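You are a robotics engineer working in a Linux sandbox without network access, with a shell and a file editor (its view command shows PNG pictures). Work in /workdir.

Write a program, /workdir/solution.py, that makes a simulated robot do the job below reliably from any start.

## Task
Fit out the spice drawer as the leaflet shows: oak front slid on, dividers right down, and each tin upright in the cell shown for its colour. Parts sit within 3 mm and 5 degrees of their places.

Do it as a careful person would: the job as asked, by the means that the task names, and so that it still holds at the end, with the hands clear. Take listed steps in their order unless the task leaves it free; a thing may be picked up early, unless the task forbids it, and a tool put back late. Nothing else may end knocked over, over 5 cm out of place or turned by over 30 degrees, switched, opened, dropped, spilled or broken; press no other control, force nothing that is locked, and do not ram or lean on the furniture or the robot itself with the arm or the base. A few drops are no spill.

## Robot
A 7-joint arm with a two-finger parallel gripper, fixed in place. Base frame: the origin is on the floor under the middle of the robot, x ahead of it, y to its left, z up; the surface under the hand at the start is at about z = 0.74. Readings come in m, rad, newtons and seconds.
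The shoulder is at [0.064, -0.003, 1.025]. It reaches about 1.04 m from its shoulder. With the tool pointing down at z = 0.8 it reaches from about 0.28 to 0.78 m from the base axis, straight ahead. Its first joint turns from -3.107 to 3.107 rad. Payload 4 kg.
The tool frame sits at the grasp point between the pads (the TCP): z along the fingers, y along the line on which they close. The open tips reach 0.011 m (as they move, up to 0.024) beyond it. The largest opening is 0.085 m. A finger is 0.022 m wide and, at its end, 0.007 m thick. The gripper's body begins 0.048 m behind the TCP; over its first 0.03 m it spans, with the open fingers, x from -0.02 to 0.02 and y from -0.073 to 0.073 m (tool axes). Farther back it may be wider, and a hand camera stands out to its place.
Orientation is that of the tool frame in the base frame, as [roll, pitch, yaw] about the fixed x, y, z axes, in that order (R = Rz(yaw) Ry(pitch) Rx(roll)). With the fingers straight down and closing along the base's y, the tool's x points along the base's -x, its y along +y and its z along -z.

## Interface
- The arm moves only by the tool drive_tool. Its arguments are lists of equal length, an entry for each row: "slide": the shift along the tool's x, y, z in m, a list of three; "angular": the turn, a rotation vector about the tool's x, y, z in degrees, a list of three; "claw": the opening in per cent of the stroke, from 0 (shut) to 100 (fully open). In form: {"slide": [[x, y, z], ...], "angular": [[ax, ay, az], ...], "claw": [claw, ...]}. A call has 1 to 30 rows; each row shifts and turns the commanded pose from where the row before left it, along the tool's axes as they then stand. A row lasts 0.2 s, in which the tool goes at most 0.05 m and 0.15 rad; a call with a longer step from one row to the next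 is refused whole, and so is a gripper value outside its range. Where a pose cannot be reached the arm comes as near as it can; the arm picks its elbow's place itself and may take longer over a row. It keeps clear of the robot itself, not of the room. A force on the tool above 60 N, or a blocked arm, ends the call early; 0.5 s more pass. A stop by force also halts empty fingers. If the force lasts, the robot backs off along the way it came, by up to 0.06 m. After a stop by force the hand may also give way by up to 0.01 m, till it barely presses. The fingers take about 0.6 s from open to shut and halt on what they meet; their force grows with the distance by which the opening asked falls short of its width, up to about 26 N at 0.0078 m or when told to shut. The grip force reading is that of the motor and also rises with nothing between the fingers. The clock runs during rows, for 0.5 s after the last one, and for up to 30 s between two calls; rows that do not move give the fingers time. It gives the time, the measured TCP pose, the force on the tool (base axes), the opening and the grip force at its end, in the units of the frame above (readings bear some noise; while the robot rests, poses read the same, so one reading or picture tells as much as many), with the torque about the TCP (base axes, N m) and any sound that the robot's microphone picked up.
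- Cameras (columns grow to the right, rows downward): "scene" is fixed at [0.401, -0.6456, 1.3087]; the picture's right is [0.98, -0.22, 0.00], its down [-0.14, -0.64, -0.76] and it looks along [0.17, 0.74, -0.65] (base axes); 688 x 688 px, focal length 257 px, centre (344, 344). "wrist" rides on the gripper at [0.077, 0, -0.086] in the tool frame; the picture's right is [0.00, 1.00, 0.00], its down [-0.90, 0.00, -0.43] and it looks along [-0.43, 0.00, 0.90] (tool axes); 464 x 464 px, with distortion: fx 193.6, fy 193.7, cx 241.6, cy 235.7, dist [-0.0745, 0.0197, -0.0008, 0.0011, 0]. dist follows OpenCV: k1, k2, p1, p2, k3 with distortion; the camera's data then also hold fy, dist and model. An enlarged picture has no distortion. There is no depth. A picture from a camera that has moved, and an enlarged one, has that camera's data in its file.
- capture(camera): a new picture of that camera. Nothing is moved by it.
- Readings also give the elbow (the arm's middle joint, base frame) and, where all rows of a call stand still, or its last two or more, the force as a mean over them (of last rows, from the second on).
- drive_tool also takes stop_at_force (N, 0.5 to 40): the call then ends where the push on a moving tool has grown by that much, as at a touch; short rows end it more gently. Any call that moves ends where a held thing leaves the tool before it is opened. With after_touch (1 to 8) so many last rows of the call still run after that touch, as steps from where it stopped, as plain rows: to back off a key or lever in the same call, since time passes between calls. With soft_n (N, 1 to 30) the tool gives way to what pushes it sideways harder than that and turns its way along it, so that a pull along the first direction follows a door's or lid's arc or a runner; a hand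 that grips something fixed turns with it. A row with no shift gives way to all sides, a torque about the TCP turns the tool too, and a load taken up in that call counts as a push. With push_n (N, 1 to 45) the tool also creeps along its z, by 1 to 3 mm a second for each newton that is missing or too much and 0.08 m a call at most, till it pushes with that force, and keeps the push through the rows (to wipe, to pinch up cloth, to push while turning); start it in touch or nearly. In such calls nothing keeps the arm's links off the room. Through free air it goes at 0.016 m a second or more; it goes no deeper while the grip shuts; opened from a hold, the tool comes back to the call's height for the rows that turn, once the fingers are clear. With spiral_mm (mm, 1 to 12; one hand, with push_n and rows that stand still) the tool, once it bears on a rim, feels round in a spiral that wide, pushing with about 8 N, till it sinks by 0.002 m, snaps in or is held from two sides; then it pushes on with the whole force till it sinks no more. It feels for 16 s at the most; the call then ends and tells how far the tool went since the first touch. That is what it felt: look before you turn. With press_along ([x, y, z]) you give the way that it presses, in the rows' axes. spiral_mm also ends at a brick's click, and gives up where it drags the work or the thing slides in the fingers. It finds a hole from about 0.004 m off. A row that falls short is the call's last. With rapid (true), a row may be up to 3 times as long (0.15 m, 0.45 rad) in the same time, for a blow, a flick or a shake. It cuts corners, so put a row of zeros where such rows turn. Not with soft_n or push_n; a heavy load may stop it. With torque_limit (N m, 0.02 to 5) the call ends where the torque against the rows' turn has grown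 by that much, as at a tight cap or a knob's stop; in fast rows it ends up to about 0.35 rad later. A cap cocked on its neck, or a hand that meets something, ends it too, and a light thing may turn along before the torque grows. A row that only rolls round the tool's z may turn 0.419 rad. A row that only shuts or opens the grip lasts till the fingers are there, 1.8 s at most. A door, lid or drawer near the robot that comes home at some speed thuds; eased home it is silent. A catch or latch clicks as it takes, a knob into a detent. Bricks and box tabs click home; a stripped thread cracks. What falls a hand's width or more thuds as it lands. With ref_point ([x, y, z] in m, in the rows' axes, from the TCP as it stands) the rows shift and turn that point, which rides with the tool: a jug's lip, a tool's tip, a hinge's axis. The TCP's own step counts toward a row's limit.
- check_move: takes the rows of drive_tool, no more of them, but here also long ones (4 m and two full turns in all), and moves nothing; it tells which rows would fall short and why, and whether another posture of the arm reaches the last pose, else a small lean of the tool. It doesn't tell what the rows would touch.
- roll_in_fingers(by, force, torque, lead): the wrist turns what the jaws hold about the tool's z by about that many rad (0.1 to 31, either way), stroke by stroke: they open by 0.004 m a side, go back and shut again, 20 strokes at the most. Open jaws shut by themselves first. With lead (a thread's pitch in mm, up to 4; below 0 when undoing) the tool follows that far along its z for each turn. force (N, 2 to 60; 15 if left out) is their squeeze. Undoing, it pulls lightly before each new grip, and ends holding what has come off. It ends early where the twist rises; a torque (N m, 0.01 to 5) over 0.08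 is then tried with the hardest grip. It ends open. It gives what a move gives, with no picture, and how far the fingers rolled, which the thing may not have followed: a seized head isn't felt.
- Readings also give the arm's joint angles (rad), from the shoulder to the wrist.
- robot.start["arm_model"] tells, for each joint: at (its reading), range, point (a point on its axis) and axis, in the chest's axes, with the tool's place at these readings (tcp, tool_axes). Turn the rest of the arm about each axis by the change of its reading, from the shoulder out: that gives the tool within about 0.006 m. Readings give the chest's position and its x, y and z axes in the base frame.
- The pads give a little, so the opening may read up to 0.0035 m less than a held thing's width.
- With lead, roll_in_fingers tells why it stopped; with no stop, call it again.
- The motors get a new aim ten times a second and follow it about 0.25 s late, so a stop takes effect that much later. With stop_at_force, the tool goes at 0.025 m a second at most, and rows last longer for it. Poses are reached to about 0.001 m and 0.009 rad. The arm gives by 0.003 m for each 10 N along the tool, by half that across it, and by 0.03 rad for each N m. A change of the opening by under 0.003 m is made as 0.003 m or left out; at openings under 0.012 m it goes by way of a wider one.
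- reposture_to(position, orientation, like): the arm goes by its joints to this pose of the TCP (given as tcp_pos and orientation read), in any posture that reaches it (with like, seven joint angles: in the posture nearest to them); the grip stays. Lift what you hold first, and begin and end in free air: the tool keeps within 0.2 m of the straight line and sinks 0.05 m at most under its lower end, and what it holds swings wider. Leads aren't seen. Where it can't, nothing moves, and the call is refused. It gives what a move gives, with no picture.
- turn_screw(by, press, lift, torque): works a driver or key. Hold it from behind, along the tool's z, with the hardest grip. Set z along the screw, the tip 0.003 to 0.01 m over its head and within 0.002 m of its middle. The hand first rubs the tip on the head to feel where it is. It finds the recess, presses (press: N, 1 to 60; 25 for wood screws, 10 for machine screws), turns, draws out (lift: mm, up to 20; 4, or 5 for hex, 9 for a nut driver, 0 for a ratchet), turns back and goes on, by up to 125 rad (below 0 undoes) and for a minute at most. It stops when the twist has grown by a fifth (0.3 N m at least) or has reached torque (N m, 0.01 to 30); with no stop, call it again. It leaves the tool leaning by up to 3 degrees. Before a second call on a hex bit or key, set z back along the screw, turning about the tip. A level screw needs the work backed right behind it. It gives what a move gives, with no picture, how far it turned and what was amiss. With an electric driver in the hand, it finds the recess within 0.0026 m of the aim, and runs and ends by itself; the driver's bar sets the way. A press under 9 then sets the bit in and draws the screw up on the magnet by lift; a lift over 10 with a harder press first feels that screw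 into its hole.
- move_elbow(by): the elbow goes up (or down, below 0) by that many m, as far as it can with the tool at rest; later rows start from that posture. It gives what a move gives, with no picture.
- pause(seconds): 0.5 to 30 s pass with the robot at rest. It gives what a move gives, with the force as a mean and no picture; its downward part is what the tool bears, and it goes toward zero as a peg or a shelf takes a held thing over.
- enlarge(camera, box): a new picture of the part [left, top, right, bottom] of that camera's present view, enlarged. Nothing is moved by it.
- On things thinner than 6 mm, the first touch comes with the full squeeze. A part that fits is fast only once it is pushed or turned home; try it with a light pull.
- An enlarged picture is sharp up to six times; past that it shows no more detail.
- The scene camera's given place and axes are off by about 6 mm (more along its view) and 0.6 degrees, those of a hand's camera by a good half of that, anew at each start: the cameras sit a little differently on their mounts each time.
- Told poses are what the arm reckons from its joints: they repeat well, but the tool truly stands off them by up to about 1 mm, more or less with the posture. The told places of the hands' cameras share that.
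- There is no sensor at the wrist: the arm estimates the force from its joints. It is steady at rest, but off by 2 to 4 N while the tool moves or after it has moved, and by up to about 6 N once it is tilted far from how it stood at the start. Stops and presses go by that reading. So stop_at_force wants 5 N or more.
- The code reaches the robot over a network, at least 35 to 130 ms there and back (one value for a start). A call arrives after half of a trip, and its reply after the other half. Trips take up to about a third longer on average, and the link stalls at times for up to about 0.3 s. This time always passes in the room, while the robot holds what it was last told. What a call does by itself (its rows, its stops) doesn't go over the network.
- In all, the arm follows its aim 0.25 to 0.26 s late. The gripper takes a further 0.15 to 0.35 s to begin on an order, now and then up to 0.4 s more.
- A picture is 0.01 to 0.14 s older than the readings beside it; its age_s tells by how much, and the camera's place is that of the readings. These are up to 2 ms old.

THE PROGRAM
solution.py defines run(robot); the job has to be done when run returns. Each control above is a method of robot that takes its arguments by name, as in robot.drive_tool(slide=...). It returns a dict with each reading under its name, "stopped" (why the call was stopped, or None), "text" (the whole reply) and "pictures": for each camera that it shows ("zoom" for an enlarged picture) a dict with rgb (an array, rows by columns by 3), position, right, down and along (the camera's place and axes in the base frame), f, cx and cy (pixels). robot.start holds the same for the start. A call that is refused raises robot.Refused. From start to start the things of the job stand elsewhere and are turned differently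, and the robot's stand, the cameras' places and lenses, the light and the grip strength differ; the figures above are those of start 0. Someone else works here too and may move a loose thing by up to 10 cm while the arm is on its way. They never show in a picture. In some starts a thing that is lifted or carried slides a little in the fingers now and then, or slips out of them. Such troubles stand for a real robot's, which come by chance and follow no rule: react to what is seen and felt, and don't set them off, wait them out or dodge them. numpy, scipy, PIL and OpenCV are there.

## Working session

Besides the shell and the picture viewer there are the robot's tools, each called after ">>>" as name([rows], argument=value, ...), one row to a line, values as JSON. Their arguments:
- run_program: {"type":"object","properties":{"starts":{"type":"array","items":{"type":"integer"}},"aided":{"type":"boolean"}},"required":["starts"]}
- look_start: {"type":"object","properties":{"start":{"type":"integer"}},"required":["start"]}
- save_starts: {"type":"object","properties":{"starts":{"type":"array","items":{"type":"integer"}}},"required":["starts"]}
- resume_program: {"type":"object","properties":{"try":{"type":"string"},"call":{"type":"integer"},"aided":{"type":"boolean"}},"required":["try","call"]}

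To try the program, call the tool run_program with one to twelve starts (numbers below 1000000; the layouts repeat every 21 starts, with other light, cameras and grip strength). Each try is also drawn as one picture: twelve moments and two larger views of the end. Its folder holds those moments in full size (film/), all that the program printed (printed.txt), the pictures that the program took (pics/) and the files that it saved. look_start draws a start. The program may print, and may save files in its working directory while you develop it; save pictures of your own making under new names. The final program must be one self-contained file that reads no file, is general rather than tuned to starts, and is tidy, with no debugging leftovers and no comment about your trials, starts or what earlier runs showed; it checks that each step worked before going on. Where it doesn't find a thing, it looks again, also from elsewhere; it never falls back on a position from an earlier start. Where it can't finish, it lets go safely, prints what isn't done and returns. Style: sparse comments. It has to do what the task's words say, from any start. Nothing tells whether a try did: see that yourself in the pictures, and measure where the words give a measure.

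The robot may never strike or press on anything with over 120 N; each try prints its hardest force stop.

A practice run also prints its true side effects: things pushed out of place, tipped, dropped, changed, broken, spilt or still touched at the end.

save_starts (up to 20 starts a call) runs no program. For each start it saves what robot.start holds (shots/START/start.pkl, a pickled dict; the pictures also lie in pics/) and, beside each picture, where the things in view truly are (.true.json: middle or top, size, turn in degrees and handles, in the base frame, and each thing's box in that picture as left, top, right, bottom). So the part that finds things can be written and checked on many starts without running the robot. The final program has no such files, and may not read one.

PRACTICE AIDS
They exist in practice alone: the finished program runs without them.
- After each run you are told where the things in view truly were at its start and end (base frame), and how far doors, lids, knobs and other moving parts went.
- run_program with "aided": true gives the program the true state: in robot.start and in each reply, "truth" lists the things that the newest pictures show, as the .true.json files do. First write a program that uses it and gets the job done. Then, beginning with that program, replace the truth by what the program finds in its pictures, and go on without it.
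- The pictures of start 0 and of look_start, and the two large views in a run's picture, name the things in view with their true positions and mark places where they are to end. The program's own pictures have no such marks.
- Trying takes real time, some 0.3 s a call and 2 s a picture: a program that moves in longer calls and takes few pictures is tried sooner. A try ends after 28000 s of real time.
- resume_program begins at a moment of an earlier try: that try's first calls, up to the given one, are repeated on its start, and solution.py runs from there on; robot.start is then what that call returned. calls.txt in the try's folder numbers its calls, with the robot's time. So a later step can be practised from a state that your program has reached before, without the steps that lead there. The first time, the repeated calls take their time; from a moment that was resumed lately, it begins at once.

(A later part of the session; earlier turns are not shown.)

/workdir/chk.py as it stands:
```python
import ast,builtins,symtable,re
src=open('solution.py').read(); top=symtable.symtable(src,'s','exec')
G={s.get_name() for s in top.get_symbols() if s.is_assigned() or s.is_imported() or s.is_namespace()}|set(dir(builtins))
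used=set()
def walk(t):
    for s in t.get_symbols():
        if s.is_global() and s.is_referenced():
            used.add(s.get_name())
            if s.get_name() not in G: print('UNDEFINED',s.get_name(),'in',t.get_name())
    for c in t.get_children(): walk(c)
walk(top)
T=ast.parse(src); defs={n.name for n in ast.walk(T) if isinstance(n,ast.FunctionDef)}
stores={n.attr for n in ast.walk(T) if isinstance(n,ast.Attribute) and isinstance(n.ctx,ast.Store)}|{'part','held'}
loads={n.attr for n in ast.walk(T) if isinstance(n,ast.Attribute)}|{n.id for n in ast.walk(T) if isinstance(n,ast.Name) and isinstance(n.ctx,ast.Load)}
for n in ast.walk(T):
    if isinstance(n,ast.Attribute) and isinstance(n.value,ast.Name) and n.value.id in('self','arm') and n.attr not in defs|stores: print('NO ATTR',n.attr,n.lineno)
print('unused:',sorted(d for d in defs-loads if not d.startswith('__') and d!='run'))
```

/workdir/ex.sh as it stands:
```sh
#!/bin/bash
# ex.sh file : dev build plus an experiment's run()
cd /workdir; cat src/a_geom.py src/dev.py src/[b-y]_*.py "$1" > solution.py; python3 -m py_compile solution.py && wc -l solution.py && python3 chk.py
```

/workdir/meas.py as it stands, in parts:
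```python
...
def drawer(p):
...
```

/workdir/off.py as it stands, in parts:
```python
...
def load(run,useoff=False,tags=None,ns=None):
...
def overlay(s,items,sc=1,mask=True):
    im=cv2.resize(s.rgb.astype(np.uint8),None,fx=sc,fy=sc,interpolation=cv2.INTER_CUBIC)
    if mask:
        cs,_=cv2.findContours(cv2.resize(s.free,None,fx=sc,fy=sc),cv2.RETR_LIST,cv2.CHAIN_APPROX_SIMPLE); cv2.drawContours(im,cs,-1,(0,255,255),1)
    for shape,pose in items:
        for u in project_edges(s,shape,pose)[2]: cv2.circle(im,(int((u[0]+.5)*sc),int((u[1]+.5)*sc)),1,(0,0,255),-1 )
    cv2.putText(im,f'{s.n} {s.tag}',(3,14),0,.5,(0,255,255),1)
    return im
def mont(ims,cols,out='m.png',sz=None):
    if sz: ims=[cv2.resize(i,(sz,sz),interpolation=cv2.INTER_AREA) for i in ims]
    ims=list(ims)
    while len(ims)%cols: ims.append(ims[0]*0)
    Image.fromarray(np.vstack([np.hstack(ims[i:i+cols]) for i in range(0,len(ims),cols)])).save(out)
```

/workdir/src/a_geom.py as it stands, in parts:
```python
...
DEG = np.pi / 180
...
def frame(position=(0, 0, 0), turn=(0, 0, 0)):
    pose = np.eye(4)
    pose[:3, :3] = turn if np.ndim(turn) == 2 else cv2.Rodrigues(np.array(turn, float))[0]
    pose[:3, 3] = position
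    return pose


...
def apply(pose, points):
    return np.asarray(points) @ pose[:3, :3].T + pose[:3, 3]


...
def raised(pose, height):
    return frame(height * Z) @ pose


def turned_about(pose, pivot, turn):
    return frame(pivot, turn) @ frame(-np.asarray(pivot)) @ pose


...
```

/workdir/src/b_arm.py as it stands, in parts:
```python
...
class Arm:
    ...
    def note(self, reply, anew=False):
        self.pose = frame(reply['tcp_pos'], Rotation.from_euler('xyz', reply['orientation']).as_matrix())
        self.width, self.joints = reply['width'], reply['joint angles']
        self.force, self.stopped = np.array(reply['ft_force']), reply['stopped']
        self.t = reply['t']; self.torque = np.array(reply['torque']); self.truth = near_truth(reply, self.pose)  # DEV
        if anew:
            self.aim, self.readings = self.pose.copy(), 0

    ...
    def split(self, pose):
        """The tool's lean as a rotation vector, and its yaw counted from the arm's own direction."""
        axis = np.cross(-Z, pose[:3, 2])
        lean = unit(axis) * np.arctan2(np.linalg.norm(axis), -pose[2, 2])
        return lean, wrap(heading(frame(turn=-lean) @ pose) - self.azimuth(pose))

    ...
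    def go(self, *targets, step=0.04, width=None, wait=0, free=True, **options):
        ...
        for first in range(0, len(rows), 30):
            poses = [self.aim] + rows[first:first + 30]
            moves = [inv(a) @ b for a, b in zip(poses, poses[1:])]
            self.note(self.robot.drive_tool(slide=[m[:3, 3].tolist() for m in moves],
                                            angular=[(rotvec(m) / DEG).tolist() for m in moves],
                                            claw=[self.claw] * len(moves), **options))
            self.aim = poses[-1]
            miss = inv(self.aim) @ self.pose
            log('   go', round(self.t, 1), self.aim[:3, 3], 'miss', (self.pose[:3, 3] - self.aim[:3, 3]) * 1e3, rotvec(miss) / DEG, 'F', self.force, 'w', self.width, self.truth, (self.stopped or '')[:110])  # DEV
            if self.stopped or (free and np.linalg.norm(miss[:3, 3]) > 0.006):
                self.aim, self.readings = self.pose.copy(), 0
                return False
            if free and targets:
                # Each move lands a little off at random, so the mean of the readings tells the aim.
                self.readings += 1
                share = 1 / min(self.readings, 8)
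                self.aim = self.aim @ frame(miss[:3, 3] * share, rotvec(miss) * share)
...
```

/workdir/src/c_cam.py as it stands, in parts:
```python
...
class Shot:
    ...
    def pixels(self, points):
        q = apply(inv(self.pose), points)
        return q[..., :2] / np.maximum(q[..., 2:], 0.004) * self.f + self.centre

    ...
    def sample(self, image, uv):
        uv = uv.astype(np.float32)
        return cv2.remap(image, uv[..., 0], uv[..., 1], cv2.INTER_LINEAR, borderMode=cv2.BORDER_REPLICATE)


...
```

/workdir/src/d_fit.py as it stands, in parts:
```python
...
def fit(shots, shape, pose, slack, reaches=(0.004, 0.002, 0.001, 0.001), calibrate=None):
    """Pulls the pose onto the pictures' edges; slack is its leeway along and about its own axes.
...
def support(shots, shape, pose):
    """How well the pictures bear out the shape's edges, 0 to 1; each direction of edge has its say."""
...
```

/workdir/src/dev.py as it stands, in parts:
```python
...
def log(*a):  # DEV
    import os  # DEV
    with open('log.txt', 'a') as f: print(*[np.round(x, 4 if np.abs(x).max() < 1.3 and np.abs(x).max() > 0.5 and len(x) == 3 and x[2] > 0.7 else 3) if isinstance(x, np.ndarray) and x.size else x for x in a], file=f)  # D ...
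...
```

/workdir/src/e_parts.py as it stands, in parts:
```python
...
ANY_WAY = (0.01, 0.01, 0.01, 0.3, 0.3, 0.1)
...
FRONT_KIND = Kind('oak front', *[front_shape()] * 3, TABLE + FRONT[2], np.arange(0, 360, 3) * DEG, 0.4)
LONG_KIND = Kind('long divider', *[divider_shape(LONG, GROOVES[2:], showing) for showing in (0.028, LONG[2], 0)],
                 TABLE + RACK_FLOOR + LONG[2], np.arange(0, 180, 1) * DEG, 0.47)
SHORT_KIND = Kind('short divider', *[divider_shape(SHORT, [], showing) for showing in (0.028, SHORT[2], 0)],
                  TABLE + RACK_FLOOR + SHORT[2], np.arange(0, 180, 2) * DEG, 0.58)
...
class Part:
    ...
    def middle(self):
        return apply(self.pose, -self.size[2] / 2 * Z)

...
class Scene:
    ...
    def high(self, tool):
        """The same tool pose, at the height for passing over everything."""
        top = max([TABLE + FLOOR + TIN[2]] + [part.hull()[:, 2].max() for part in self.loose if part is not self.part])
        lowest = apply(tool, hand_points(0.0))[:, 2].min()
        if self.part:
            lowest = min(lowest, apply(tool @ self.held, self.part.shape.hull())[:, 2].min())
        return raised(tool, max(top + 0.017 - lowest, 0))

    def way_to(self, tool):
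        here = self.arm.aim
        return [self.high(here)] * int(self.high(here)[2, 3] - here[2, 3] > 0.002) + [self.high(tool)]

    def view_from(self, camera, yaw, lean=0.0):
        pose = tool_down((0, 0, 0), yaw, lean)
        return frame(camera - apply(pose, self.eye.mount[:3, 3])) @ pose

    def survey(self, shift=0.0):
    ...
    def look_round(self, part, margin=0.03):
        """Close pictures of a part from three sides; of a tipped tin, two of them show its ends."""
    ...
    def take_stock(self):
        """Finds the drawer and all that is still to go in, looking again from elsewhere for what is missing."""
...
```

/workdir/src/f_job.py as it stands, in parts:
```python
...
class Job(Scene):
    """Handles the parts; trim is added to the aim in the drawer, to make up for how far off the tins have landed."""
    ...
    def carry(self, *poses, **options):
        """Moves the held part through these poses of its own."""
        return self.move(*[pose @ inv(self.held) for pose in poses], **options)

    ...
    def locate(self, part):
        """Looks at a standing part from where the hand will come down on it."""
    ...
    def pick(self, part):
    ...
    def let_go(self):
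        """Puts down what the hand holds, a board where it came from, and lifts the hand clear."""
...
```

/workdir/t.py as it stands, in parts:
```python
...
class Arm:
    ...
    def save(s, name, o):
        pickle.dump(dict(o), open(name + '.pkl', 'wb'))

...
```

View /workdir/m.png

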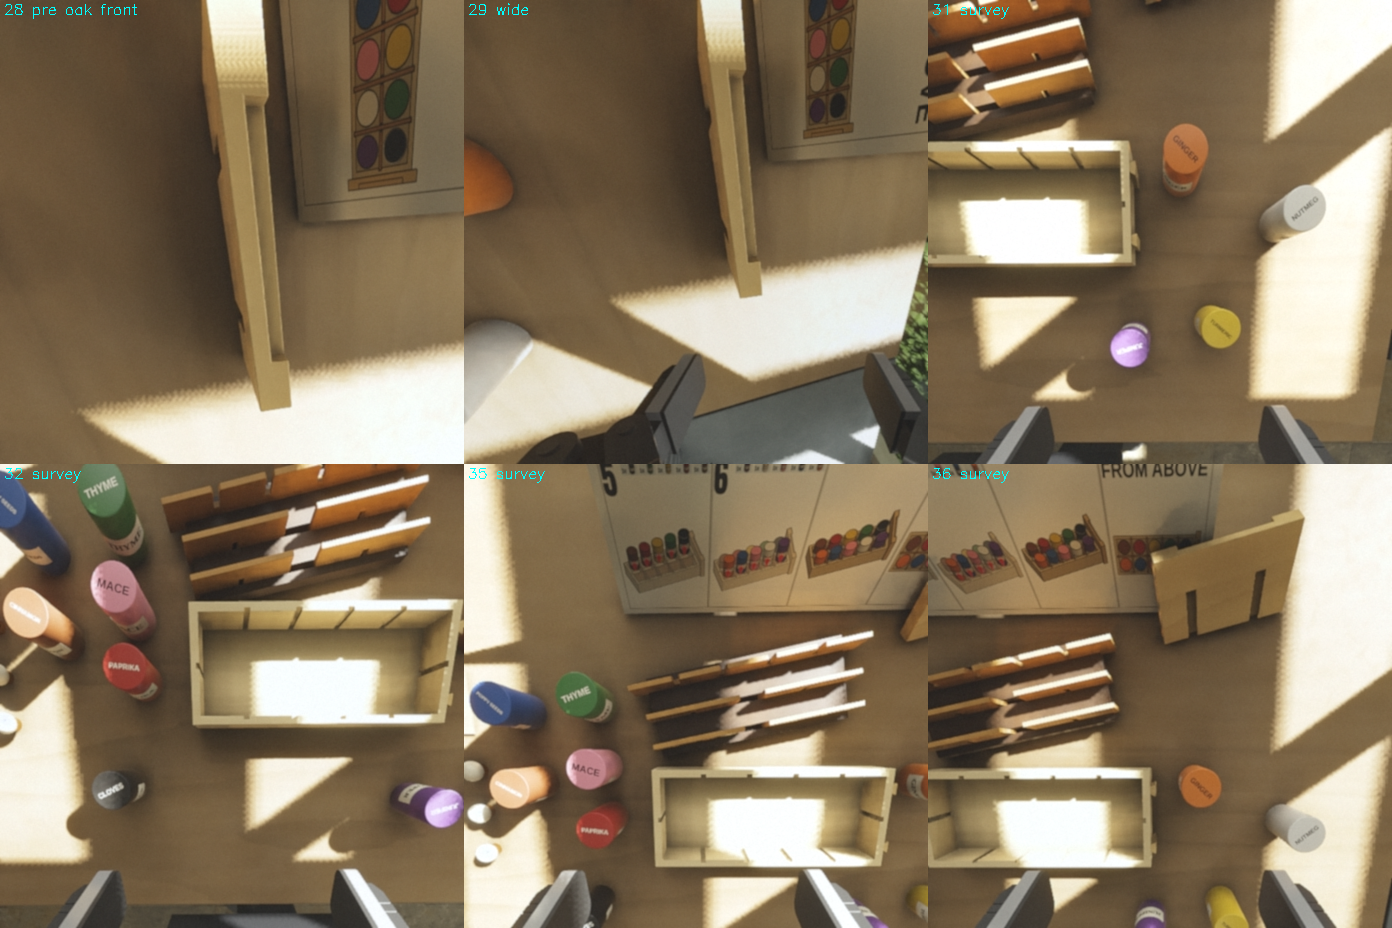

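```bash
cd /workdir && cat > slips.py <<'E'
import sys,re,numpy as np
num=lambda l:[float(x) for x in re.findall(r'-?\d+\.\d*(?:e-?\d+)?',l)]
for run in sys.argv[1:]:
    L=open(run+'/log.txt').read().split('\n')
    for i,l in enumerate(L):
        if l.startswith('TROUBLE') and 'slipped' in l:
            pre=[k for k in L[:i] if k.startswith('pre ')][-1]; g=[k for k in L[:i] if k.startswith('grasp')][-1]
            go=num(L[i-1]); p=np.array(num(pre)[:3]); name=l.split('the ')[1].split(' slipped')[0]
            nxt=[]
            for k in L[i:]:
                if k.startswith('grasp'): break
                if k.startswith('  part '+name): nxt.append(num(k))
            q=min(nxt,key=lambda q:np.hypot(*(q[:2]-p[:2])),default=[0,0,0,0])
            print(run[5:],name,'lift %.0f'%((go[3]+go[6]/1e3-num(g)[3])*1e3),'lean',np.round(num(g)[4:6],0),'moved',np.round((q[:2]-p[:2])*1e3,1),'yaw',q[3])
E
python3 slips.py runs/017_start3 runs/020* 2>&1; python3 - <<'E'
import pickle
f=open('/workdir/runs/020_start48/shots.pkl','rb'); d=pickle.load(f); print(d.keys())
E
ls runs/020_start48/pics | head -5; cat runs/020_start48/pics/*zoom.json | head -c 600
```

```text
017_start3 tin lift 88 lean [0. 0.] moved [  8.3 -10.6] yaw 0.0
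017_start3 tin lift 90 lean [0. 0.] moved [86.3 13. ] yaw 0.0
020_start44 short divider lift 21 lean [-0. -0.] moved [-0.3 -0.8] yaw 89.9
020_start48 oak front lift 110 lean [-8. -9.] moved [-795.3  246.4] yaw 0
020_start52 tin lift 61 lean [0. 0.] moved [-0.2 -1.4] yaw 0.0
020_start53 oak front lift 21 lean [-0.  0.] moved [ 4.  -1.6] yaw 61.2
dict_keys(['position', 'right', 'down', 'along', 'f', 'cx', 'cy', 'age_s', 'held', 'truth', 't', 'n', 'tag', 'width', 'mount', 'offset', 'tool'])
000_scene.json
000_scene.png
000_wrist.json
000_wrist.png
005_zoom.json
{"position": [0.471, 0.4002, 1.1804], "right": [-0.0029, -1.0, -0.0005], "down": [-0.9723, 0.0026, 0.2338], "along": [-0.2338, 0.0012, -0.9723], "f": 289.0, "cx": 230.9, "cy": 354.1, "age_s": 0.041}{"position": [0.4707, 0.0998, 1.1808], "right": [-0.0034, -1.0, -0.0011], "down": [-0.9721, 0.003, 0.2344], "along": [-0.2344, 0.0019, -0.9721], "f": 289.0, "cx": 230.9, "cy": 354.1, "age_s": 0.034}{"position": [0.4719, -0.1991, 1.1803], "right": [-0.0009, -1.0, -0.0007], "down": [-0.9724, 0.0007, 0.2333], "along": [-0.2333, 0.0009, -0.9724], "f": 289.0, "cx": 230.9, "cy": 354.1, "age_s": 0.026}{"po
```

```bash
cd /workdir && python3 - <<'E'
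p='src/b_arm.py'; s=open(p).read()
s=s.replace("self.t = reply['t'];","self.t = reply['t']; self.elbow = np.array(reply['elbow']);")
s=s.replace("'w', self.width, self.truth,","'w', self.width, 'el %.2f' % self.elbow[2], 'q', np.round(self.joints, 1), self.truth,")
open(p,'w').write(s)
E
cat > dev/e5.py <<'E'

def mess(job, rng, which='fls'):
    """Dev: drops boards on purpose."""
    arm = job.arm; spots = []
    front = [p for p in job.loose if p.kind is FRONT_KIND][0]
    long = [p for p in job.loose if p.kind is LONG_KIND][0]
    shorts = sorted([p for p in job.loose if p.kind is SHORT_KIND], key=lambda p: p.pose[1, 3])
    parts = [front] * ('f' in which) + [shorts[rng.integers(2)], shorts[2 + rng.integers(2)]] * ('s' in which) + [long] * ('l' in which)
    for part in parts:
        try:
            job.locate(part); job.pick(part)
            pose = arm.aim @ job.held; side = rng.choice([-1, 1])
            if part is front:
                pose = turned_about(raised(pose, -0.05), pose[:3, 3] - 0.14 * Z, pose[:3, 0] * side * rng.uniform(8, 16) * DEG)
            else:
                pose = raised(pose, -rng.uniform(0, 0.04)) @ frame((rng.uniform(-0.008, 0.008), side * rng.uniform(0.003, 0.012), 0), rng.uniform(-3, 3, 3) * DEG)
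            job.carry(pose)
            arm.go(width=part.size[1] + 0.008, wait=6, free=False)
            job.part, arm.load = None, np.zeros(3)
            arm.go(raised(arm.aim, 0.03)); spots.append(part); job.last = part.middle()
        except Trouble as e:
            log('mess', e); job.let_go()
    return spots


def run(robot):
    job = Job(robot); arm = job.arm
    job.take_stock()
    rng = np.random.default_rng(int(abs(robot.start['tcp_pos'][0]) * 1e4))
    parts = mess(job, rng)
    job.survey()
    for part in parts:
        job.look_round(part, 0.08)
    arm.go(*job.way_to(job.view_from(np.array([0.62, job.drawer.pose[1, 3] - 0.1, 1.15]), 0.0, 15 * DEG)))
E
./ex.sh dev/e5.py
```

```text
1434 solution.py
unused: []
```

>>> run_program(starts=[1,6,7,8], aided=true)

```text
start 1: the program ran to its end; ended at 221 s after 114 calls; force stops 0; side effects: none; picture: runs/021_start1/film.png
truly, at the start (base frame, m): oak drawer front middle [0.721, -0.293, 0.786], turned -35.0 degrees; long divider middle [0.786, 0.022, 0.767], turned -95.0 degrees; short divider middle [0.703, -0.046, 0.767], turned -95.0 degrees; short divider middle [0.718, 0.105, 0.767], turned -95.0 degrees; short divider middle [0.741, -0.05, 0.767], turned -95.0 degrees; short divider middle [0.755, 0.102, 0.767], turned -95.0 degrees; cinnamon tin middle [0.639, 0.317, 0.782], turned -157.0 degrees; paprika tin middle [0.412, 0.111, 0.782], turned 94.0 degrees; turmeric tin middle [0.403, -0.364, 0.782], turned -152.0 degrees; thyme tin middle [0.698, 0.233, 0.782], turned -60.0 degrees; cloves tin middle [0.517, 0.221, 0.782], turned -60.0 degrees; ginger tin middle [0.703, -0.161, 0.782], turned -151.0 degrees; poppy seeds tin middle [0.768, 0.318, 0.782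], turned -139.0 degrees; mace tin middle [0.613, 0.213, 0.782], turned -81.0 degrees; nutmeg tin middle [0.551, -0.28, 0.782], turned -40.0 degrees; juniper tin middle [0.44, -0.218, 0.782], turned -62.0 degrees
truly, at the end (base frame, m): oak drawer front middle [0.725, -0.288, 0.786], turned -28.0 degrees; long divider middle [0.771, 0.032, 0.766], turned -95.0 degrees; short divider middle [0.71, -0.049, 0.78], turned -96.0 degrees; short divider middle [0.717, 0.105, 0.767], turned -95.0 degrees; short divider middle [0.74, -0.049, 0.767], turned -95.0 degrees; short divider middle [0.731, 0.102, 0.776], turned -95.0 degrees; cinnamon tin middle [0.639, 0.317, 0.782], turned -157.0 degrees; paprika tin middle [0.412, 0.111, 0.782], turned 94.0 degrees; turmeric tin middle [0.403, -0.364, 0.782], turned -152.0 degrees; thyme tin middle [0.698, 0.233, 0.782], turned -60.0 degrees; cloves tin middle [0.517, 0.221, 0.782], turned -60.0 degrees; ginger tin middle [0.703, -0.161, 0.782], turned -151.0 degrees; poppy seeds tin middle [0.768, 0.318, 0.782], turned -139.0 degrees; mace tin middle [0.613, 0.213, 0.782], turned -81.0 degrees; nutmeg tin middle [0.551, -0.28, 0.782], turned -40.0 degrees; juniper tin middle [0.44, -0.218, 0.782], turned -62.0 degrees

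start 6: the program ran to its end; ended at 221 s after 114 calls; force stops 0; side effects: none; picture: runs/021_start6/film.png
truly, at the start (base frame, m): oak drawer front middle [0.795, -0.246, 0.786], turned -3.0 degrees; long divider middle [0.764, 0.026, 0.767], turned -79.0 degrees; short divider middle [0.704, -0.063, 0.767], turned -79.0 degrees; short divider middle [0.675, 0.086, 0.767], turned -79.0 degrees; short divider middle [0.742, -0.055, 0.767], turned -79.0 degrees; short divider middle [0.712, 0.094, 0.767], turned -79.0 degrees; cinnamon tin middle [0.614, 0.319, 0.782], turned -120.0 degrees; paprika tin middle [0.561, 0.218, 0.782], turned -96.0 degrees; turmeric tin middle [0.421, -0.277, 0.782], turned -130.0 degrees; thyme tin middle [0.722, 0.225, 0.782], turned -70.0 degrees; cloves tin middle [0.422, 0.247, 0.782], turned -65.0 degrees; ginger tin middle [0.615, -0.23, 0.782], turned -133.0 degrees; poppy seeds tin middle [0.713, 0.325, 0.782], turned -132.0 degrees; mace tin middle [0.637, 0.222, 0.782], turned -105.0 degrees; nutmeg tin middle [0.556, -0.365, 0.782], turned -49.0 degrees; juniper tin middle [0.397, -0.164, 0.782], turned 106.0 degrees
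truly, at the end (base frame, m): oak drawer front middle [0.794, -0.231, 0.786], turned -1.0 degrees; long divider middle [0.807, 0.03, 0.754], turned -84.0 degrees; short divider middle [0.713, -0.061, 0.78], turned -79.0 degrees; short divider middle [0.656, 0.077, 0.758], turned -90.0 degrees; short divider middle [0.742, -0.056, 0.767], turned -79.0 degrees; short divider middle [0.712, 0.094, 0.767], turned -79.0 degrees; cinnamon tin middle [0.614, 0.319, 0.782], turned -120.0 degrees; paprika tin middle [0.561, 0.218, 0.782], turned -96.0 degrees; turmeric tin middle [0.421, -0.277, 0.782], turned -130.0 degrees; thyme tin middle [0.722, 0.225, 0.782], turned -70.0 degrees; cloves tin middle [0.422, 0.247, 0.782], turned -65.0 degrees; ginger tin middle [0.615, -0.23, 0.782], turned -133.0 degrees; poppy seeds tin middle [0.713, 0.325, 0.782], turned -132.0 degrees; mace tin middle [0.637, 0.222, 0.782], turned -105.0 degrees; nutmeg tin middle [0.556, -0.365, 0.782], turned -49.0 degrees; juniper tin middle [0.397, -0.164, 0.782], turned 106.0 degrees

start 7: the program ran to its end; ended at 218 s after 114 calls; force stops 0; side effects: none; picture: runs/021_start7/film.png
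truly, at the start (base frame, m): oak drawer front middle [0.698, -0.365, 0.786], turned 13.0 degrees; long divider middle [0.793, -0.048, 0.767], turned -91.0 degrees; short divider middle [0.716, -0.122, 0.767], turned -91.0 degrees; short divider middle [0.719, 0.03, 0.767], turned -91.0 degrees; short divider middle [0.754, -0.123, 0.767], turned -91.0 degrees; short divider middle [0.757, 0.029, 0.767], turned -91.0 degrees; cinnamon tin middle [0.614, 0.286, 0.782], turned -131.0 degrees; paprika tin middle [0.52, 0.169, 0.782], turned -74.0 degrees; turmeric tin middle [0.43, -0.26, 0.782], turned -96.0 degrees; thyme tin middle [0.708, 0.159, 0.782], turned -66.0 degrees; cloves tin middle [0.431, 0.187, 0.782], turned 85.0 degrees; ginger tin middle [0.628, -0.302, 0.782], turned -100.0 degrees; poppy seeds tin middle [0.71, 0.257, 0.782], turned -122.0 degrees; mace tin middle [0.62, 0.165, 0.782], turned -84.0 degrees; nutmeg tin middle [0.484, -0.418, 0.782], turned 26.0 degrees; juniper tin middle [0.506, -0.302, 0.782], turned -27.0 degrees
truly, at the end (base frame, m): oak drawer front middle [0.693, -0.361, 0.786], turned 6.0 degrees; long divider middle [0.788, -0.055, 0.766], turned -90.0 degrees; short divider middle [0.679, -0.112, 0.743], turned -91.0 degrees; short divider middle [0.727, 0.03, 0.767], turned -91.0 degrees; short divider middle [0.757, -0.123, 0.767], turned -91.0 degrees; short divider middle [0.782, 0.026, 0.761], turned -91.0 degrees; cinnamon tin middle [0.614, 0.286, 0.782], turned -131.0 degrees; paprika tin middle [0.52, 0.169, 0.782], turned -74.0 degrees; turmeric tin middle [0.43, -0.26, 0.782], turned -96.0 degrees; thyme tin middle [0.708, 0.159, 0.782], turned -66.0 degrees; cloves tin middle [0.431, 0.187, 0.782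], turned 85.0 degrees; ginger tin middle [0.628, -0.302, 0.782], turned -100.0 degrees; poppy seeds tin middle [0.71, 0.257, 0.782], turned -122.0 degrees; mace tin middle [0.62, 0.165, 0.782], turned -84.0 degrees; nutmeg tin middle [0.484, -0.418, 0.782], turned 26.0 degrees; juniper tin middle [0.506, -0.302, 0.782], turned -27.0 degrees

start 8: the program ran to its end; ended at 191 s after 103 calls; force stops 0; side effects: none; picture: runs/021_start8/film.png
truly, at the start (base frame, m): oak drawer front middle [0.705, -0.363, 0.786], turned -11.0 degrees; long divider middle [0.751, -0.069, 0.767], turned -91.0 degrees; short divider middle [0.674, -0.144, 0.767], turned -91.0 degrees; short divider middle [0.676, 0.008, 0.767], turned -91.0 degrees; short divider middle [0.712, -0.145, 0.767], turned -91.0 degrees; short divider middle [0.714, 0.007, 0.767], turned -91.0 degrees; cinnamon tin middle [0.507, 0.109, 0.782], turned -135.0 degrees; paprika tin middle [0.442, 0.016, 0.782], turned -68.0 degrees; turmeric tin middle [0.433, -0.444, 0.782], turned -73.0 degrees; thyme tin middle [0.743, 0.127, 0.782], turned -99.0 degrees; cloves tin middle [0.486, 0.195, 0.782], turned -24.0 degrees; ginger tin middle [0.615, -0.37, 0.782], turned -104.0 degrees; poppy seeds tin middle [0.705, 0.223, 0.782], turned -118.0 degrees; mace tin middle [0.624, 0.106, 0.782], turned -77.0 degrees; nutmeg tin middle [0.537, -0.418, 0.782], turned -70.0 degrees; juniper tin middle [0.461, -0.316, 0.782], turned -88.0 degrees
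truly, at the end (base frame, m): oak drawer front middle [0.706, -0.367, 0.786], turned -8.0 degrees; long divider middle [0.753, -0.069, 0.768], turned -91.0 degrees; short divider middle [0.674, -0.144, 0.767], turned -91.0 degrees; short divider middle [0.676, 0.008, 0.767], turned -91.0 degrees; short divider middle [0.728, -0.139, 0.767], turned -91.0 degrees; short divider middle [0.72, 0.0, 0.78], turned -64.0 degrees; cinnamon tin middle [0.507, 0.109, 0.782], turned -135.0 degrees; paprika tin middle [0.442, 0.016, 0.782], turned -68.0 degrees; turmeric tin middle [0.433, -0.444, 0.782], turned -73.0 degrees; thyme tin middle [0.743, 0.127, 0.782], turned -99.0 degrees; cloves tin middle [0.486, 0.195, 0.782], turned -24.0 degrees; ginger tin middle [0.615, -0.37, 0.782], turned -104.0 degrees; poppy seeds tin middle [0.705, 0.223, 0.782], turned -118.0 degrees; mace tin middle [0.624, 0.106, 0.782], turned -77.0 degrees; nutmeg tin middle [0.537, -0.418, 0.782], turned -70.0 degrees; juniper tin middle [0.461, -0.316, 0.782], turned -88.0 degrees
```

```bash
cd /workdir && python3 - <<'E'
from off import *
ims=[]
for st in (1,6,7,8):
    S,eye=load(f'runs/021_start{st}',True,tags=['round'])
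    T={}
    for s in S[-12:]:
        for t in s.rec['truth']:
            if 'tin' not in t['name']: T[t['name'],tuple(np.round(t['centre'],3))]=t
    print(st,[(t['name'][:5],np.round(t['centre'],3).tolist(),t['tilt']) for t in T.values() if t['tilt']>2 or t['centre'][2]>0.77 and 'div' in t['name']])
    R=[s for s in S if 'divider' in s.tag][-9:]
    ims+=[overlay(R[k],[],mask=False) for k in (0,2,3,5)]
    L=[l for l in open(f'runs/021_start{st}/log.txt') if l.startswith('   go')]
    print('  min elbow',min(float(l.split(' el ')[1].split()[0]) for l in L))
mont(ims,4,sz=330)
E
```

```text
1 [('long ', [0.771, 0.032, 0.766], 68), ('short', [0.71, -0.049, 0.78], 0), ('short', [0.717, 0.105, 0.767], 8), ('short', [0.74, -0.049, 0.767], 9), ('short', [0.731, 0.102, 0.776], 41)]
  min elbow 1.12
6 [('long ', [0.807, 0.03, 0.754], 91), ('short', [0.713, -0.061, 0.78], 0), ('short', [0.656, 0.077, 0.758], 116)]
  min elbow 1.14
7 [('long ', [0.788, -0.055, 0.766], 90), ('short', [0.679, -0.112, 0.743], 90), ('short', [0.727, 0.03, 0.767], 8), ('short', [0.757, -0.123, 0.767], 8), ('short', [0.782, 0.026, 0.761], 90)]
  min elbow 1.13
8 [('long ', [0.753, -0.069, 0.768], 9), ('short', [0.728, -0.139, 0.767], 69), ('short', [0.72, 0.0, 0.78], 0)]
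  min elbow 1.14
```

View /workdir/m.png

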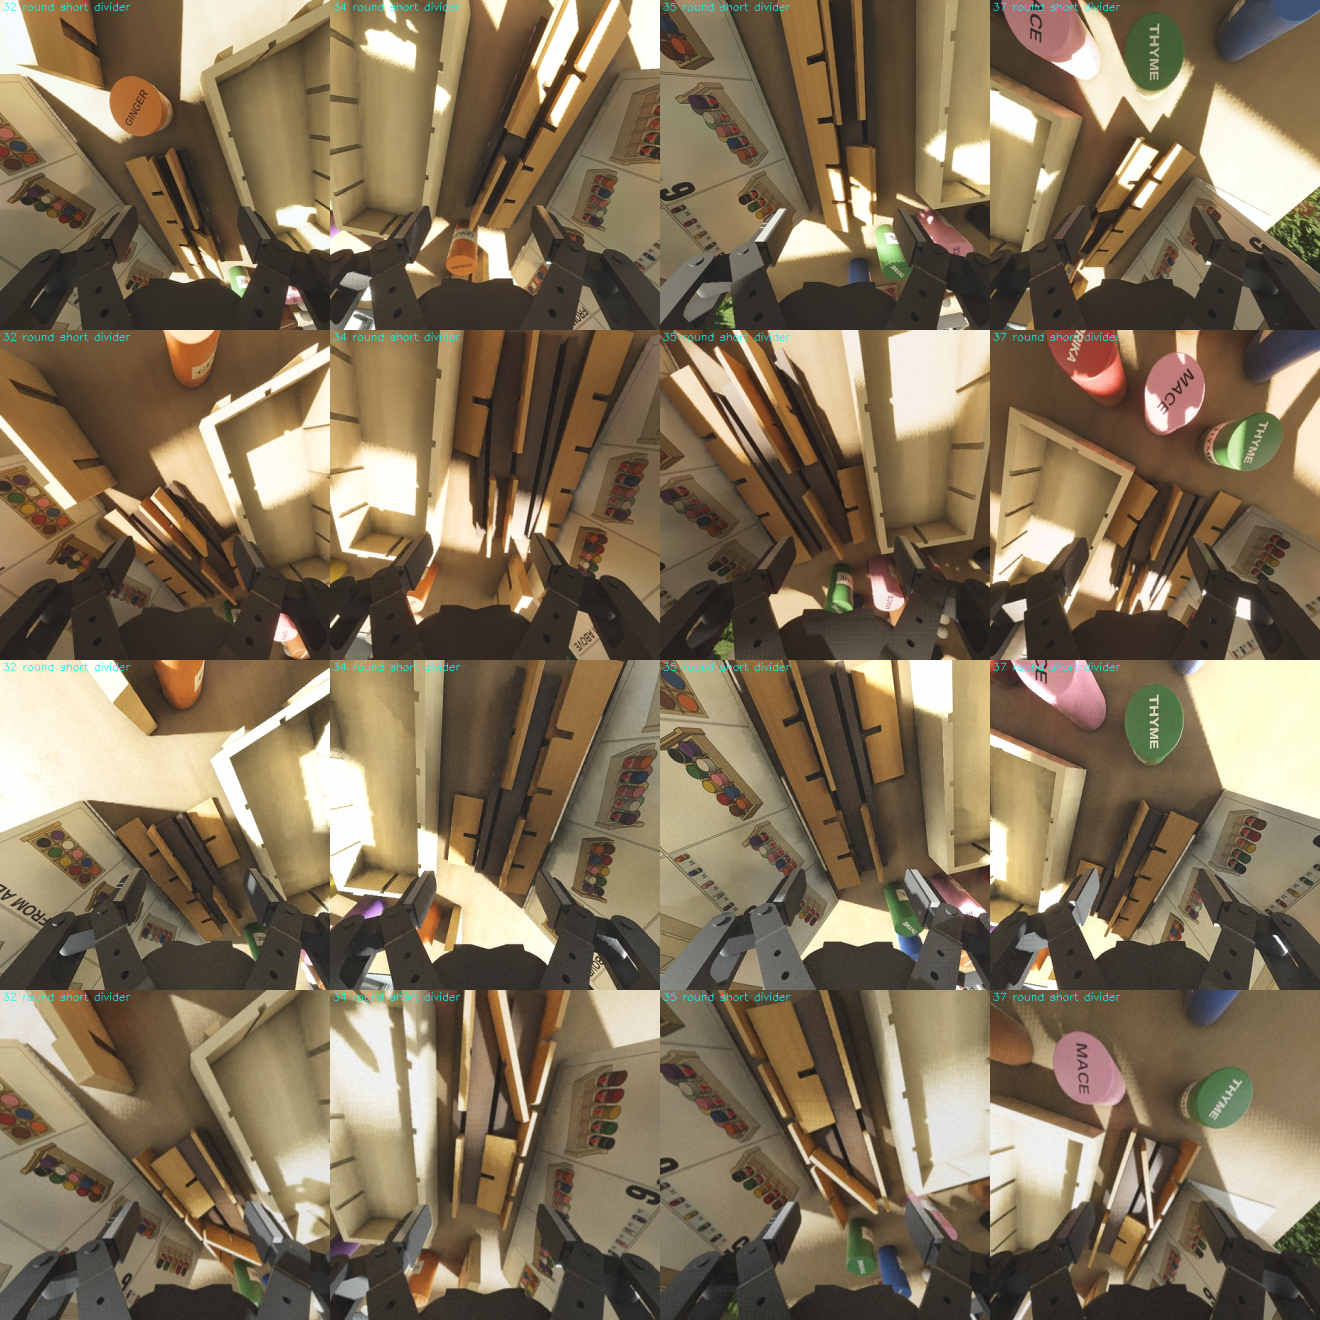

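```bash
cd /workdir && python3 - <<'E'
from off import *
S,eye=load('runs/021_start7',True)
names={}
for s in S:
    for t in s.rec['truth']: names[t['name']]=t
for n,t in names.items():
    if 'tin' not in n: print(t)
S,eye=load('runs/021_start1',True,tags=['round oak'])
S2,eye=load('runs/021_start7',True,tags=['round oak'])
S3,eye=load('runs/020_start50',True,tags=['after oak','place'])
mont([overlay(s,[],mask=False) for s in (S[-3:]+S2[-3:]+S3)[:8]],4,sz=340)
E
```

```text
{'name': 'oak drawer front', 'centre': [0.693, -0.361, 0.786], 'size': [0.018, 0.156, 0.092], 'yaw': 6.0, 'tilt': 0, 'foot_top_z': [0.74, 0.832]}
{'name': 'long divider', 'centre': [0.788, -0.055, 0.766], 'size': [0.301, 0.006, 0.044], 'yaw': -90.0, 'tilt': 90, 'foot_top_z': [0.757, 0.775]}
{'name': 'short divider', 'centre': [0.782, 0.026, 0.761], 'size': [0.121, 0.006, 0.044], 'yaw': -91.0, 'tilt': 90, 'foot_top_z': [0.758, 0.764]}
```

View /workdir/m.png

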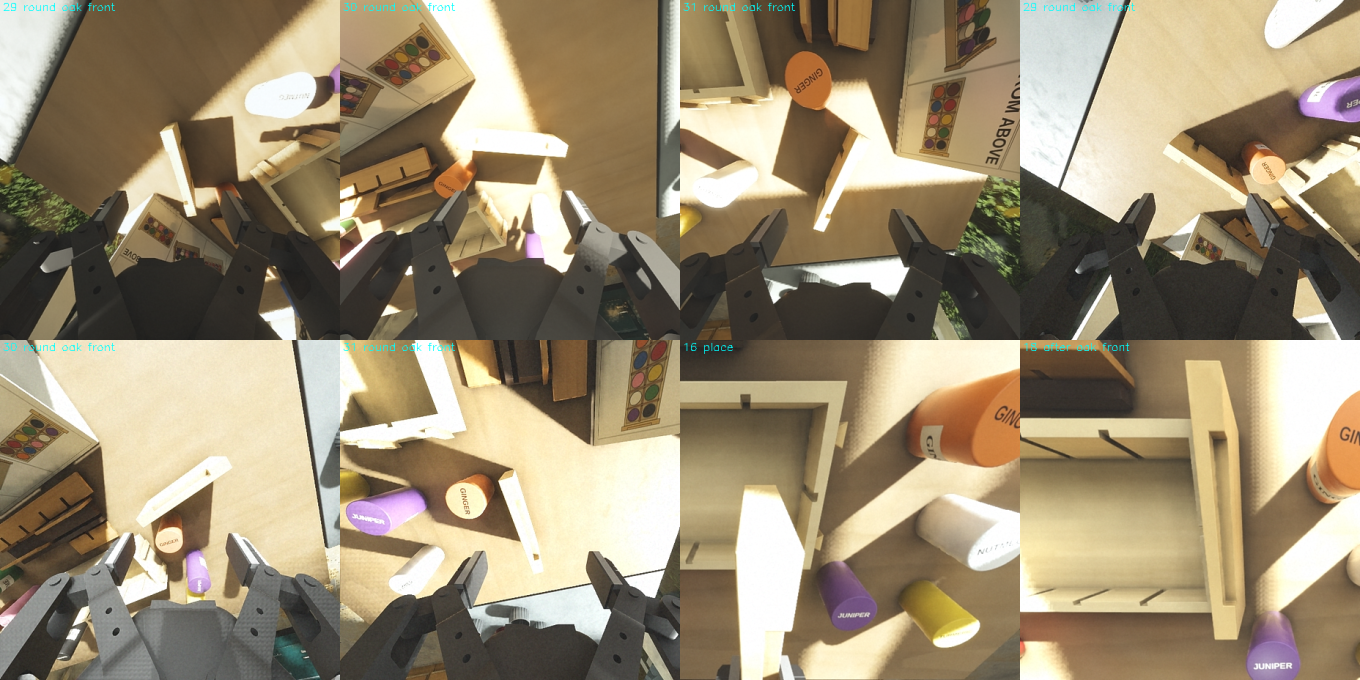

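```bash
cd /workdir && python3 - <<'E'
s=open('dev/e5.py').read()
s=s[:s.index('def run(robot):')]
s=s.replace("def mess(job, rng, which='fls'):","def mess(job, rng, which='fls', fall=0):")
s=s.replace("pose = turned_about(raised(pose, -0.05), pose[:3, 3] - 0.14 * Z, pose[:3, 0] * side * rng.uniform(8, 16) * DEG)",
"pose = turned_about(raised(part.pose, 0.012), part.pose[:3, 3] - 0.08 * Z, part.pose[:3, 0] * (fall or side) * 22 * DEG)")
s=s.replace("            arm.go(raised(arm.aim, 0.03));","            arm.go(arm.aim @ frame(-0.05 * Z), step=0.02); arm.go(job.high(arm.aim));")
open('dev/mess.py','w').write(s)
open('dev/e6.py','w').write(s+'''
def run(robot):
    job = Job(robot); arm = job.arm
    job.take_stock()
    rng = np.random.default_rng(int(abs(robot.start['tcp_pos'][0]) * 1e4) + 1)
    front = [p for p in job.loose if p.kind is FRONT_KIND][0]
    fall = 1 if front.pose[1, 3] < -0.39 else -1
    parts = mess(job, rng, 'fs', fall)
    job.survey()
    front.pose = front.pose @ frame((0, -fall * 0.05, -0.03))
    for part in parts:
        job.look_round(part, 0.04)
    arm.go(*job.way_to(job.view_from(np.array([0.62, job.drawer.pose[1, 3] - 0.1, 1.15]), 0.0, 15 * DEG)))
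''')
E
./ex.sh dev/e6.py
```

```text
1438 solution.py
unused: []
```

>>> run_program(starts=[10,2], aided=true)

```text
start 10: the program ran to its end; ended at 186 s after 99 calls; force stops 0; side effects: none; picture: runs/022_start10/film.png
truly, at the start (base frame, m): oak drawer front middle [0.711, -0.399, 0.786], turned -7.0 degrees; long divider middle [0.746, -0.053, 0.767], turned -89.0 degrees; short divider middle [0.67, -0.13, 0.767], turned -89.0 degrees; short divider middle [0.669, 0.022, 0.767], turned -89.0 degrees; short divider middle [0.708, -0.129, 0.767], turned -89.0 degrees; short divider middle [0.707, 0.023, 0.767], turned -89.0 degrees; cinnamon tin middle [0.603, 0.206, 0.782], turned -89.0 degrees; paprika tin middle [0.425, 0.091, 0.782], turned -92.0 degrees; turmeric tin middle [0.513, -0.486, 0.782], turned -43.0 degrees; thyme tin middle [0.688, 0.135, 0.782], turned -73.0 degrees; cloves tin middle [0.431, 0.202, 0.782], turned -33.0 degrees; ginger tin middle [0.624, -0.356, 0.782], turned -40.0 degrees; poppy seeds tin middle [0.794, 0.201, 0.782], turned -141.0 degrees; mace tin middle [0.609, 0.102, 0.782], turned -81.0 degrees; nutmeg tin middle [0.539, -0.39, 0.782], turned -86.0 degrees; juniper tin middle [0.435, -0.365, 0.782], turned -53.0 degrees
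truly, at the end (base frame, m): oak drawer front middle [0.72, -0.385, 0.786], turned -5.0 degrees; long divider middle [0.746, -0.053, 0.767], turned -89.0 degrees; short divider middle [0.668, -0.13, 0.767], turned -89.0 degrees; short divider middle [0.685, 0.027, 0.767], turned -89.0 degrees; short divider middle [0.698, -0.13, 0.761], turned -92.0 degrees; short divider middle [0.709, 0.023, 0.767], turned -89.0 degrees; cinnamon tin middle [0.603, 0.206, 0.782], turned -89.0 degrees; paprika tin middle [0.425, 0.091, 0.782], turned -92.0 degrees; turmeric tin middle [0.513, -0.486, 0.782], turned -43.0 degrees; thyme tin middle [0.688, 0.135, 0.782], turned -73.0 degrees; cloves tin middle [0.431, 0.202, 0.782], turned -33.0 degrees; ginger tin middle [0.624, -0.356, 0.782], turned -40.0 degrees; poppy seeds tin middle [0.794, 0.201, 0.782], turned -141.0 degrees; mace tin middle [0.609, 0.102, 0.782], turned -81.0 degrees; nutmeg tin middle [0.539, -0.39, 0.782], turned -86.0 degrees; juniper tin middle [0.435, -0.365, 0.782], turned -53.0 degrees

start 2: the program ran to its end; ended at 293 s after 155 calls; force stops 0; side effects: none; picture: runs/022_start2/film.png
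truly, at the start (base frame, m): oak drawer front middle [0.775, -0.306, 0.786], turned 9.0 degrees; long divider middle [0.788, -0.021, 0.767], turned -90.0 degrees; short divider middle [0.712, -0.097, 0.767], turned -90.0 degrees; short divider middle [0.712, 0.055, 0.767], turned -90.0 degrees; short divider middle [0.75, -0.097, 0.767], turned -90.0 degrees; short divider middle [0.75, 0.055, 0.767], turned -90.0 degrees; cinnamon tin middle [0.649, 0.264, 0.782], turned 63.0 degrees; paprika tin middle [0.508, 0.16, 0.782], turned -129.0 degrees; turmeric tin middle [0.479, -0.436, 0.782], turned -60.0 degrees; thyme tin middle [0.728, 0.168, 0.782], turned -81.0 degrees; cloves tin middle [0.419, 0.277, 0.782], turned -52.0 degrees; ginger tin middle [0.664, -0.307, 0.782], turned -153.0 degrees; poppy seeds tin middle [0.745, 0.242, 0.782], turned -81.0 degrees; mace tin middle [0.609, 0.178, 0.782], turned -102.0 degrees; nutmeg tin middle [0.539, -0.304, 0.782], turned -74.0 degrees; juniper tin middle [0.45, -0.283, 0.782], turned -80.0 degrees
truly, at the end (base frame, m): oak drawer front middle [0.727, -0.31, 0.749], turned 8.0 degrees; long divider middle [0.788, -0.021, 0.767], turned -90.0 degrees; short divider middle [0.712, -0.097, 0.767], turned -90.0 degrees; short divider middle [0.705, 0.063, 0.78], turned -92.0 degrees; short divider middle [0.75, -0.097, 0.767], turned -90.0 degrees; short divider middle [0.743, 0.063, 0.78], turned -92.0 degrees; cinnamon tin middle [0.649, 0.264, 0.782], turned 63.0 degrees; paprika tin middle [0.508, 0.16, 0.782], turned -129.0 degrees; turmeric tin middle [0.479, -0.436, 0.782], turned -60.0 degrees; thyme tin middle [0.728, 0.168, 0.782], turned -81.0 degrees; cloves tin middle [0.419, 0.277, 0.782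], turned -52.0 degrees; ginger tin middle [0.628, -0.311, 0.782], turned -151.0 degrees; poppy seeds tin middle [0.745, 0.242, 0.782], turned -81.0 degrees; mace tin middle [0.609, 0.178, 0.782], turned -102.0 degrees; nutmeg tin middle [0.539, -0.304, 0.782], turned -74.0 degrees; juniper tin middle [0.45, -0.283, 0.782], turned -80.0 degrees
```

```bash
cd /workdir && python3 - <<'E'
from off import *
S,eye=load('runs/022_start2',True,tags=['round'])
S2,eye=load('runs/022_start10',True,tags=['round'])
print([(s.n,s.tag) for s in S][-9:])
mont([overlay(s,[],mask=False) for s in (S[-9:-6]+S2[-6:])],3)
E
```

```text
[(53, 'round oak front'), (54, 'round oak front'), (55, 'round oak front'), (56, 'round short divider'), (57, 'round short divider'), (58, 'round short divider'), (59, 'round short divider'), (60, 'round short divider'), (61, 'round short divider')]
```

View /workdir/m.png

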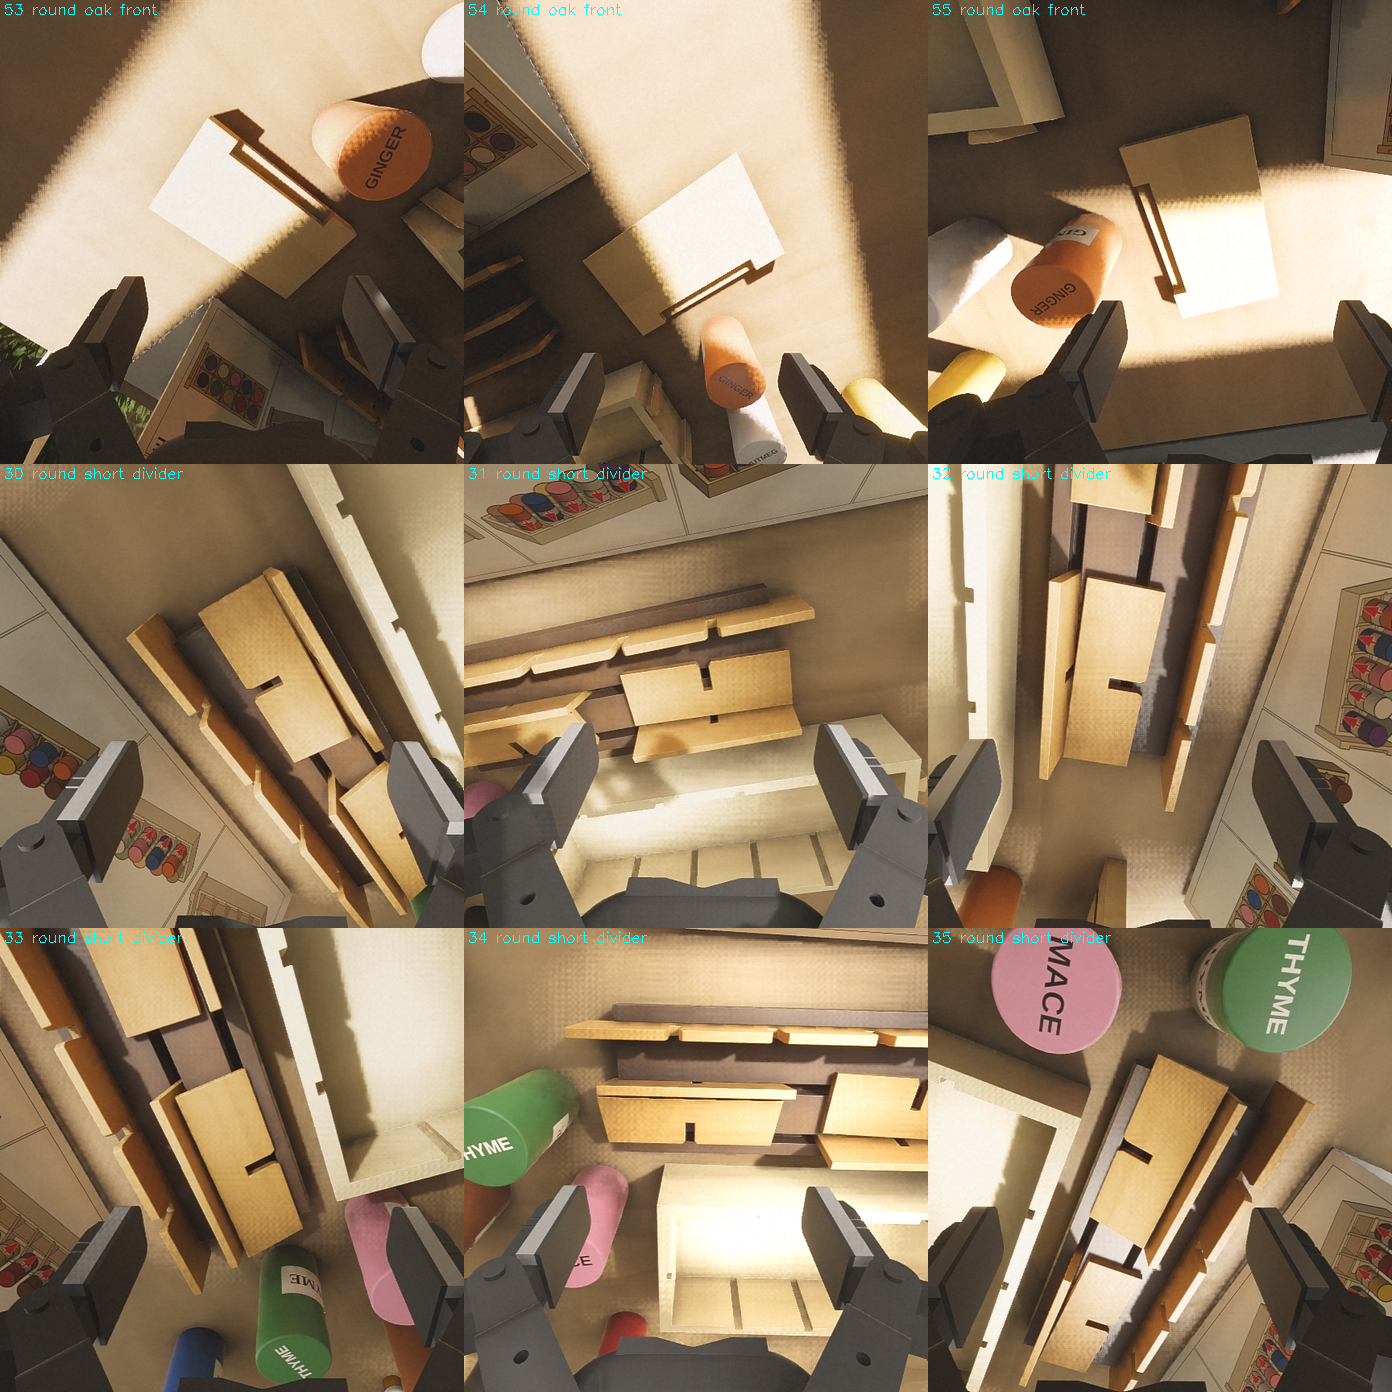

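```bash
cd /workdir && python3 - <<'E'
from off import *
S,eye=load('runs/022_start2',True,ns=[53,54,55])
best=None
for yaw in (98,-82):
  for roll in (90,-90):
    p=frame((0.727,-0.31,0.749),yaw*DEG*Z)@frame(turn=roll*DEG*X)@frame(0.046*Z)
    p=fit(S,FRONT_KIND.whole,p,ANY_WAY); sc=support(S,FRONT_KIND.whole,p); print(yaw,roll,sc,apply(p,-0.046*Z))
    if not best or sc>best[0]: best=sc,p
p=best[1]; ims=[]
xs=np.arange(-0.085,0.085,0.0002); zs=np.arange(0.008,-0.03,-0.0002)
for s in S:
    g=np.dstack([*np.meshgrid(xs,zs),np.full((len(zs),len(xs)),-0.009)])[...,[0,2,1]]
    im=s.sample(s.rgb,s.pixels(apply(p,g))); im=(255*(im/255)**0.7).astype(np.uint8).copy()
    for z in np.arange(0,-0.021,-0.004): r=int((0.008-z)/0.0002); im[r,:120:1]=(255,0,0); im[r,415:435]=(255,0,0)
    ims.append(im)
Image.fromarray(np.vstack(ims)).save('m.png')
E
```

```text
98 90 0.39904076595201876 [ 0.7263 -0.3105  0.7496]
98 -90 0.5435687912084738 [ 0.7267 -0.3103  0.7486]
-82 90 0.3289329957655799 [ 0.7264 -0.3105  0.7496]
-82 -90 0.5630879638172648 [ 0.7265 -0.3102  0.747 ]
```

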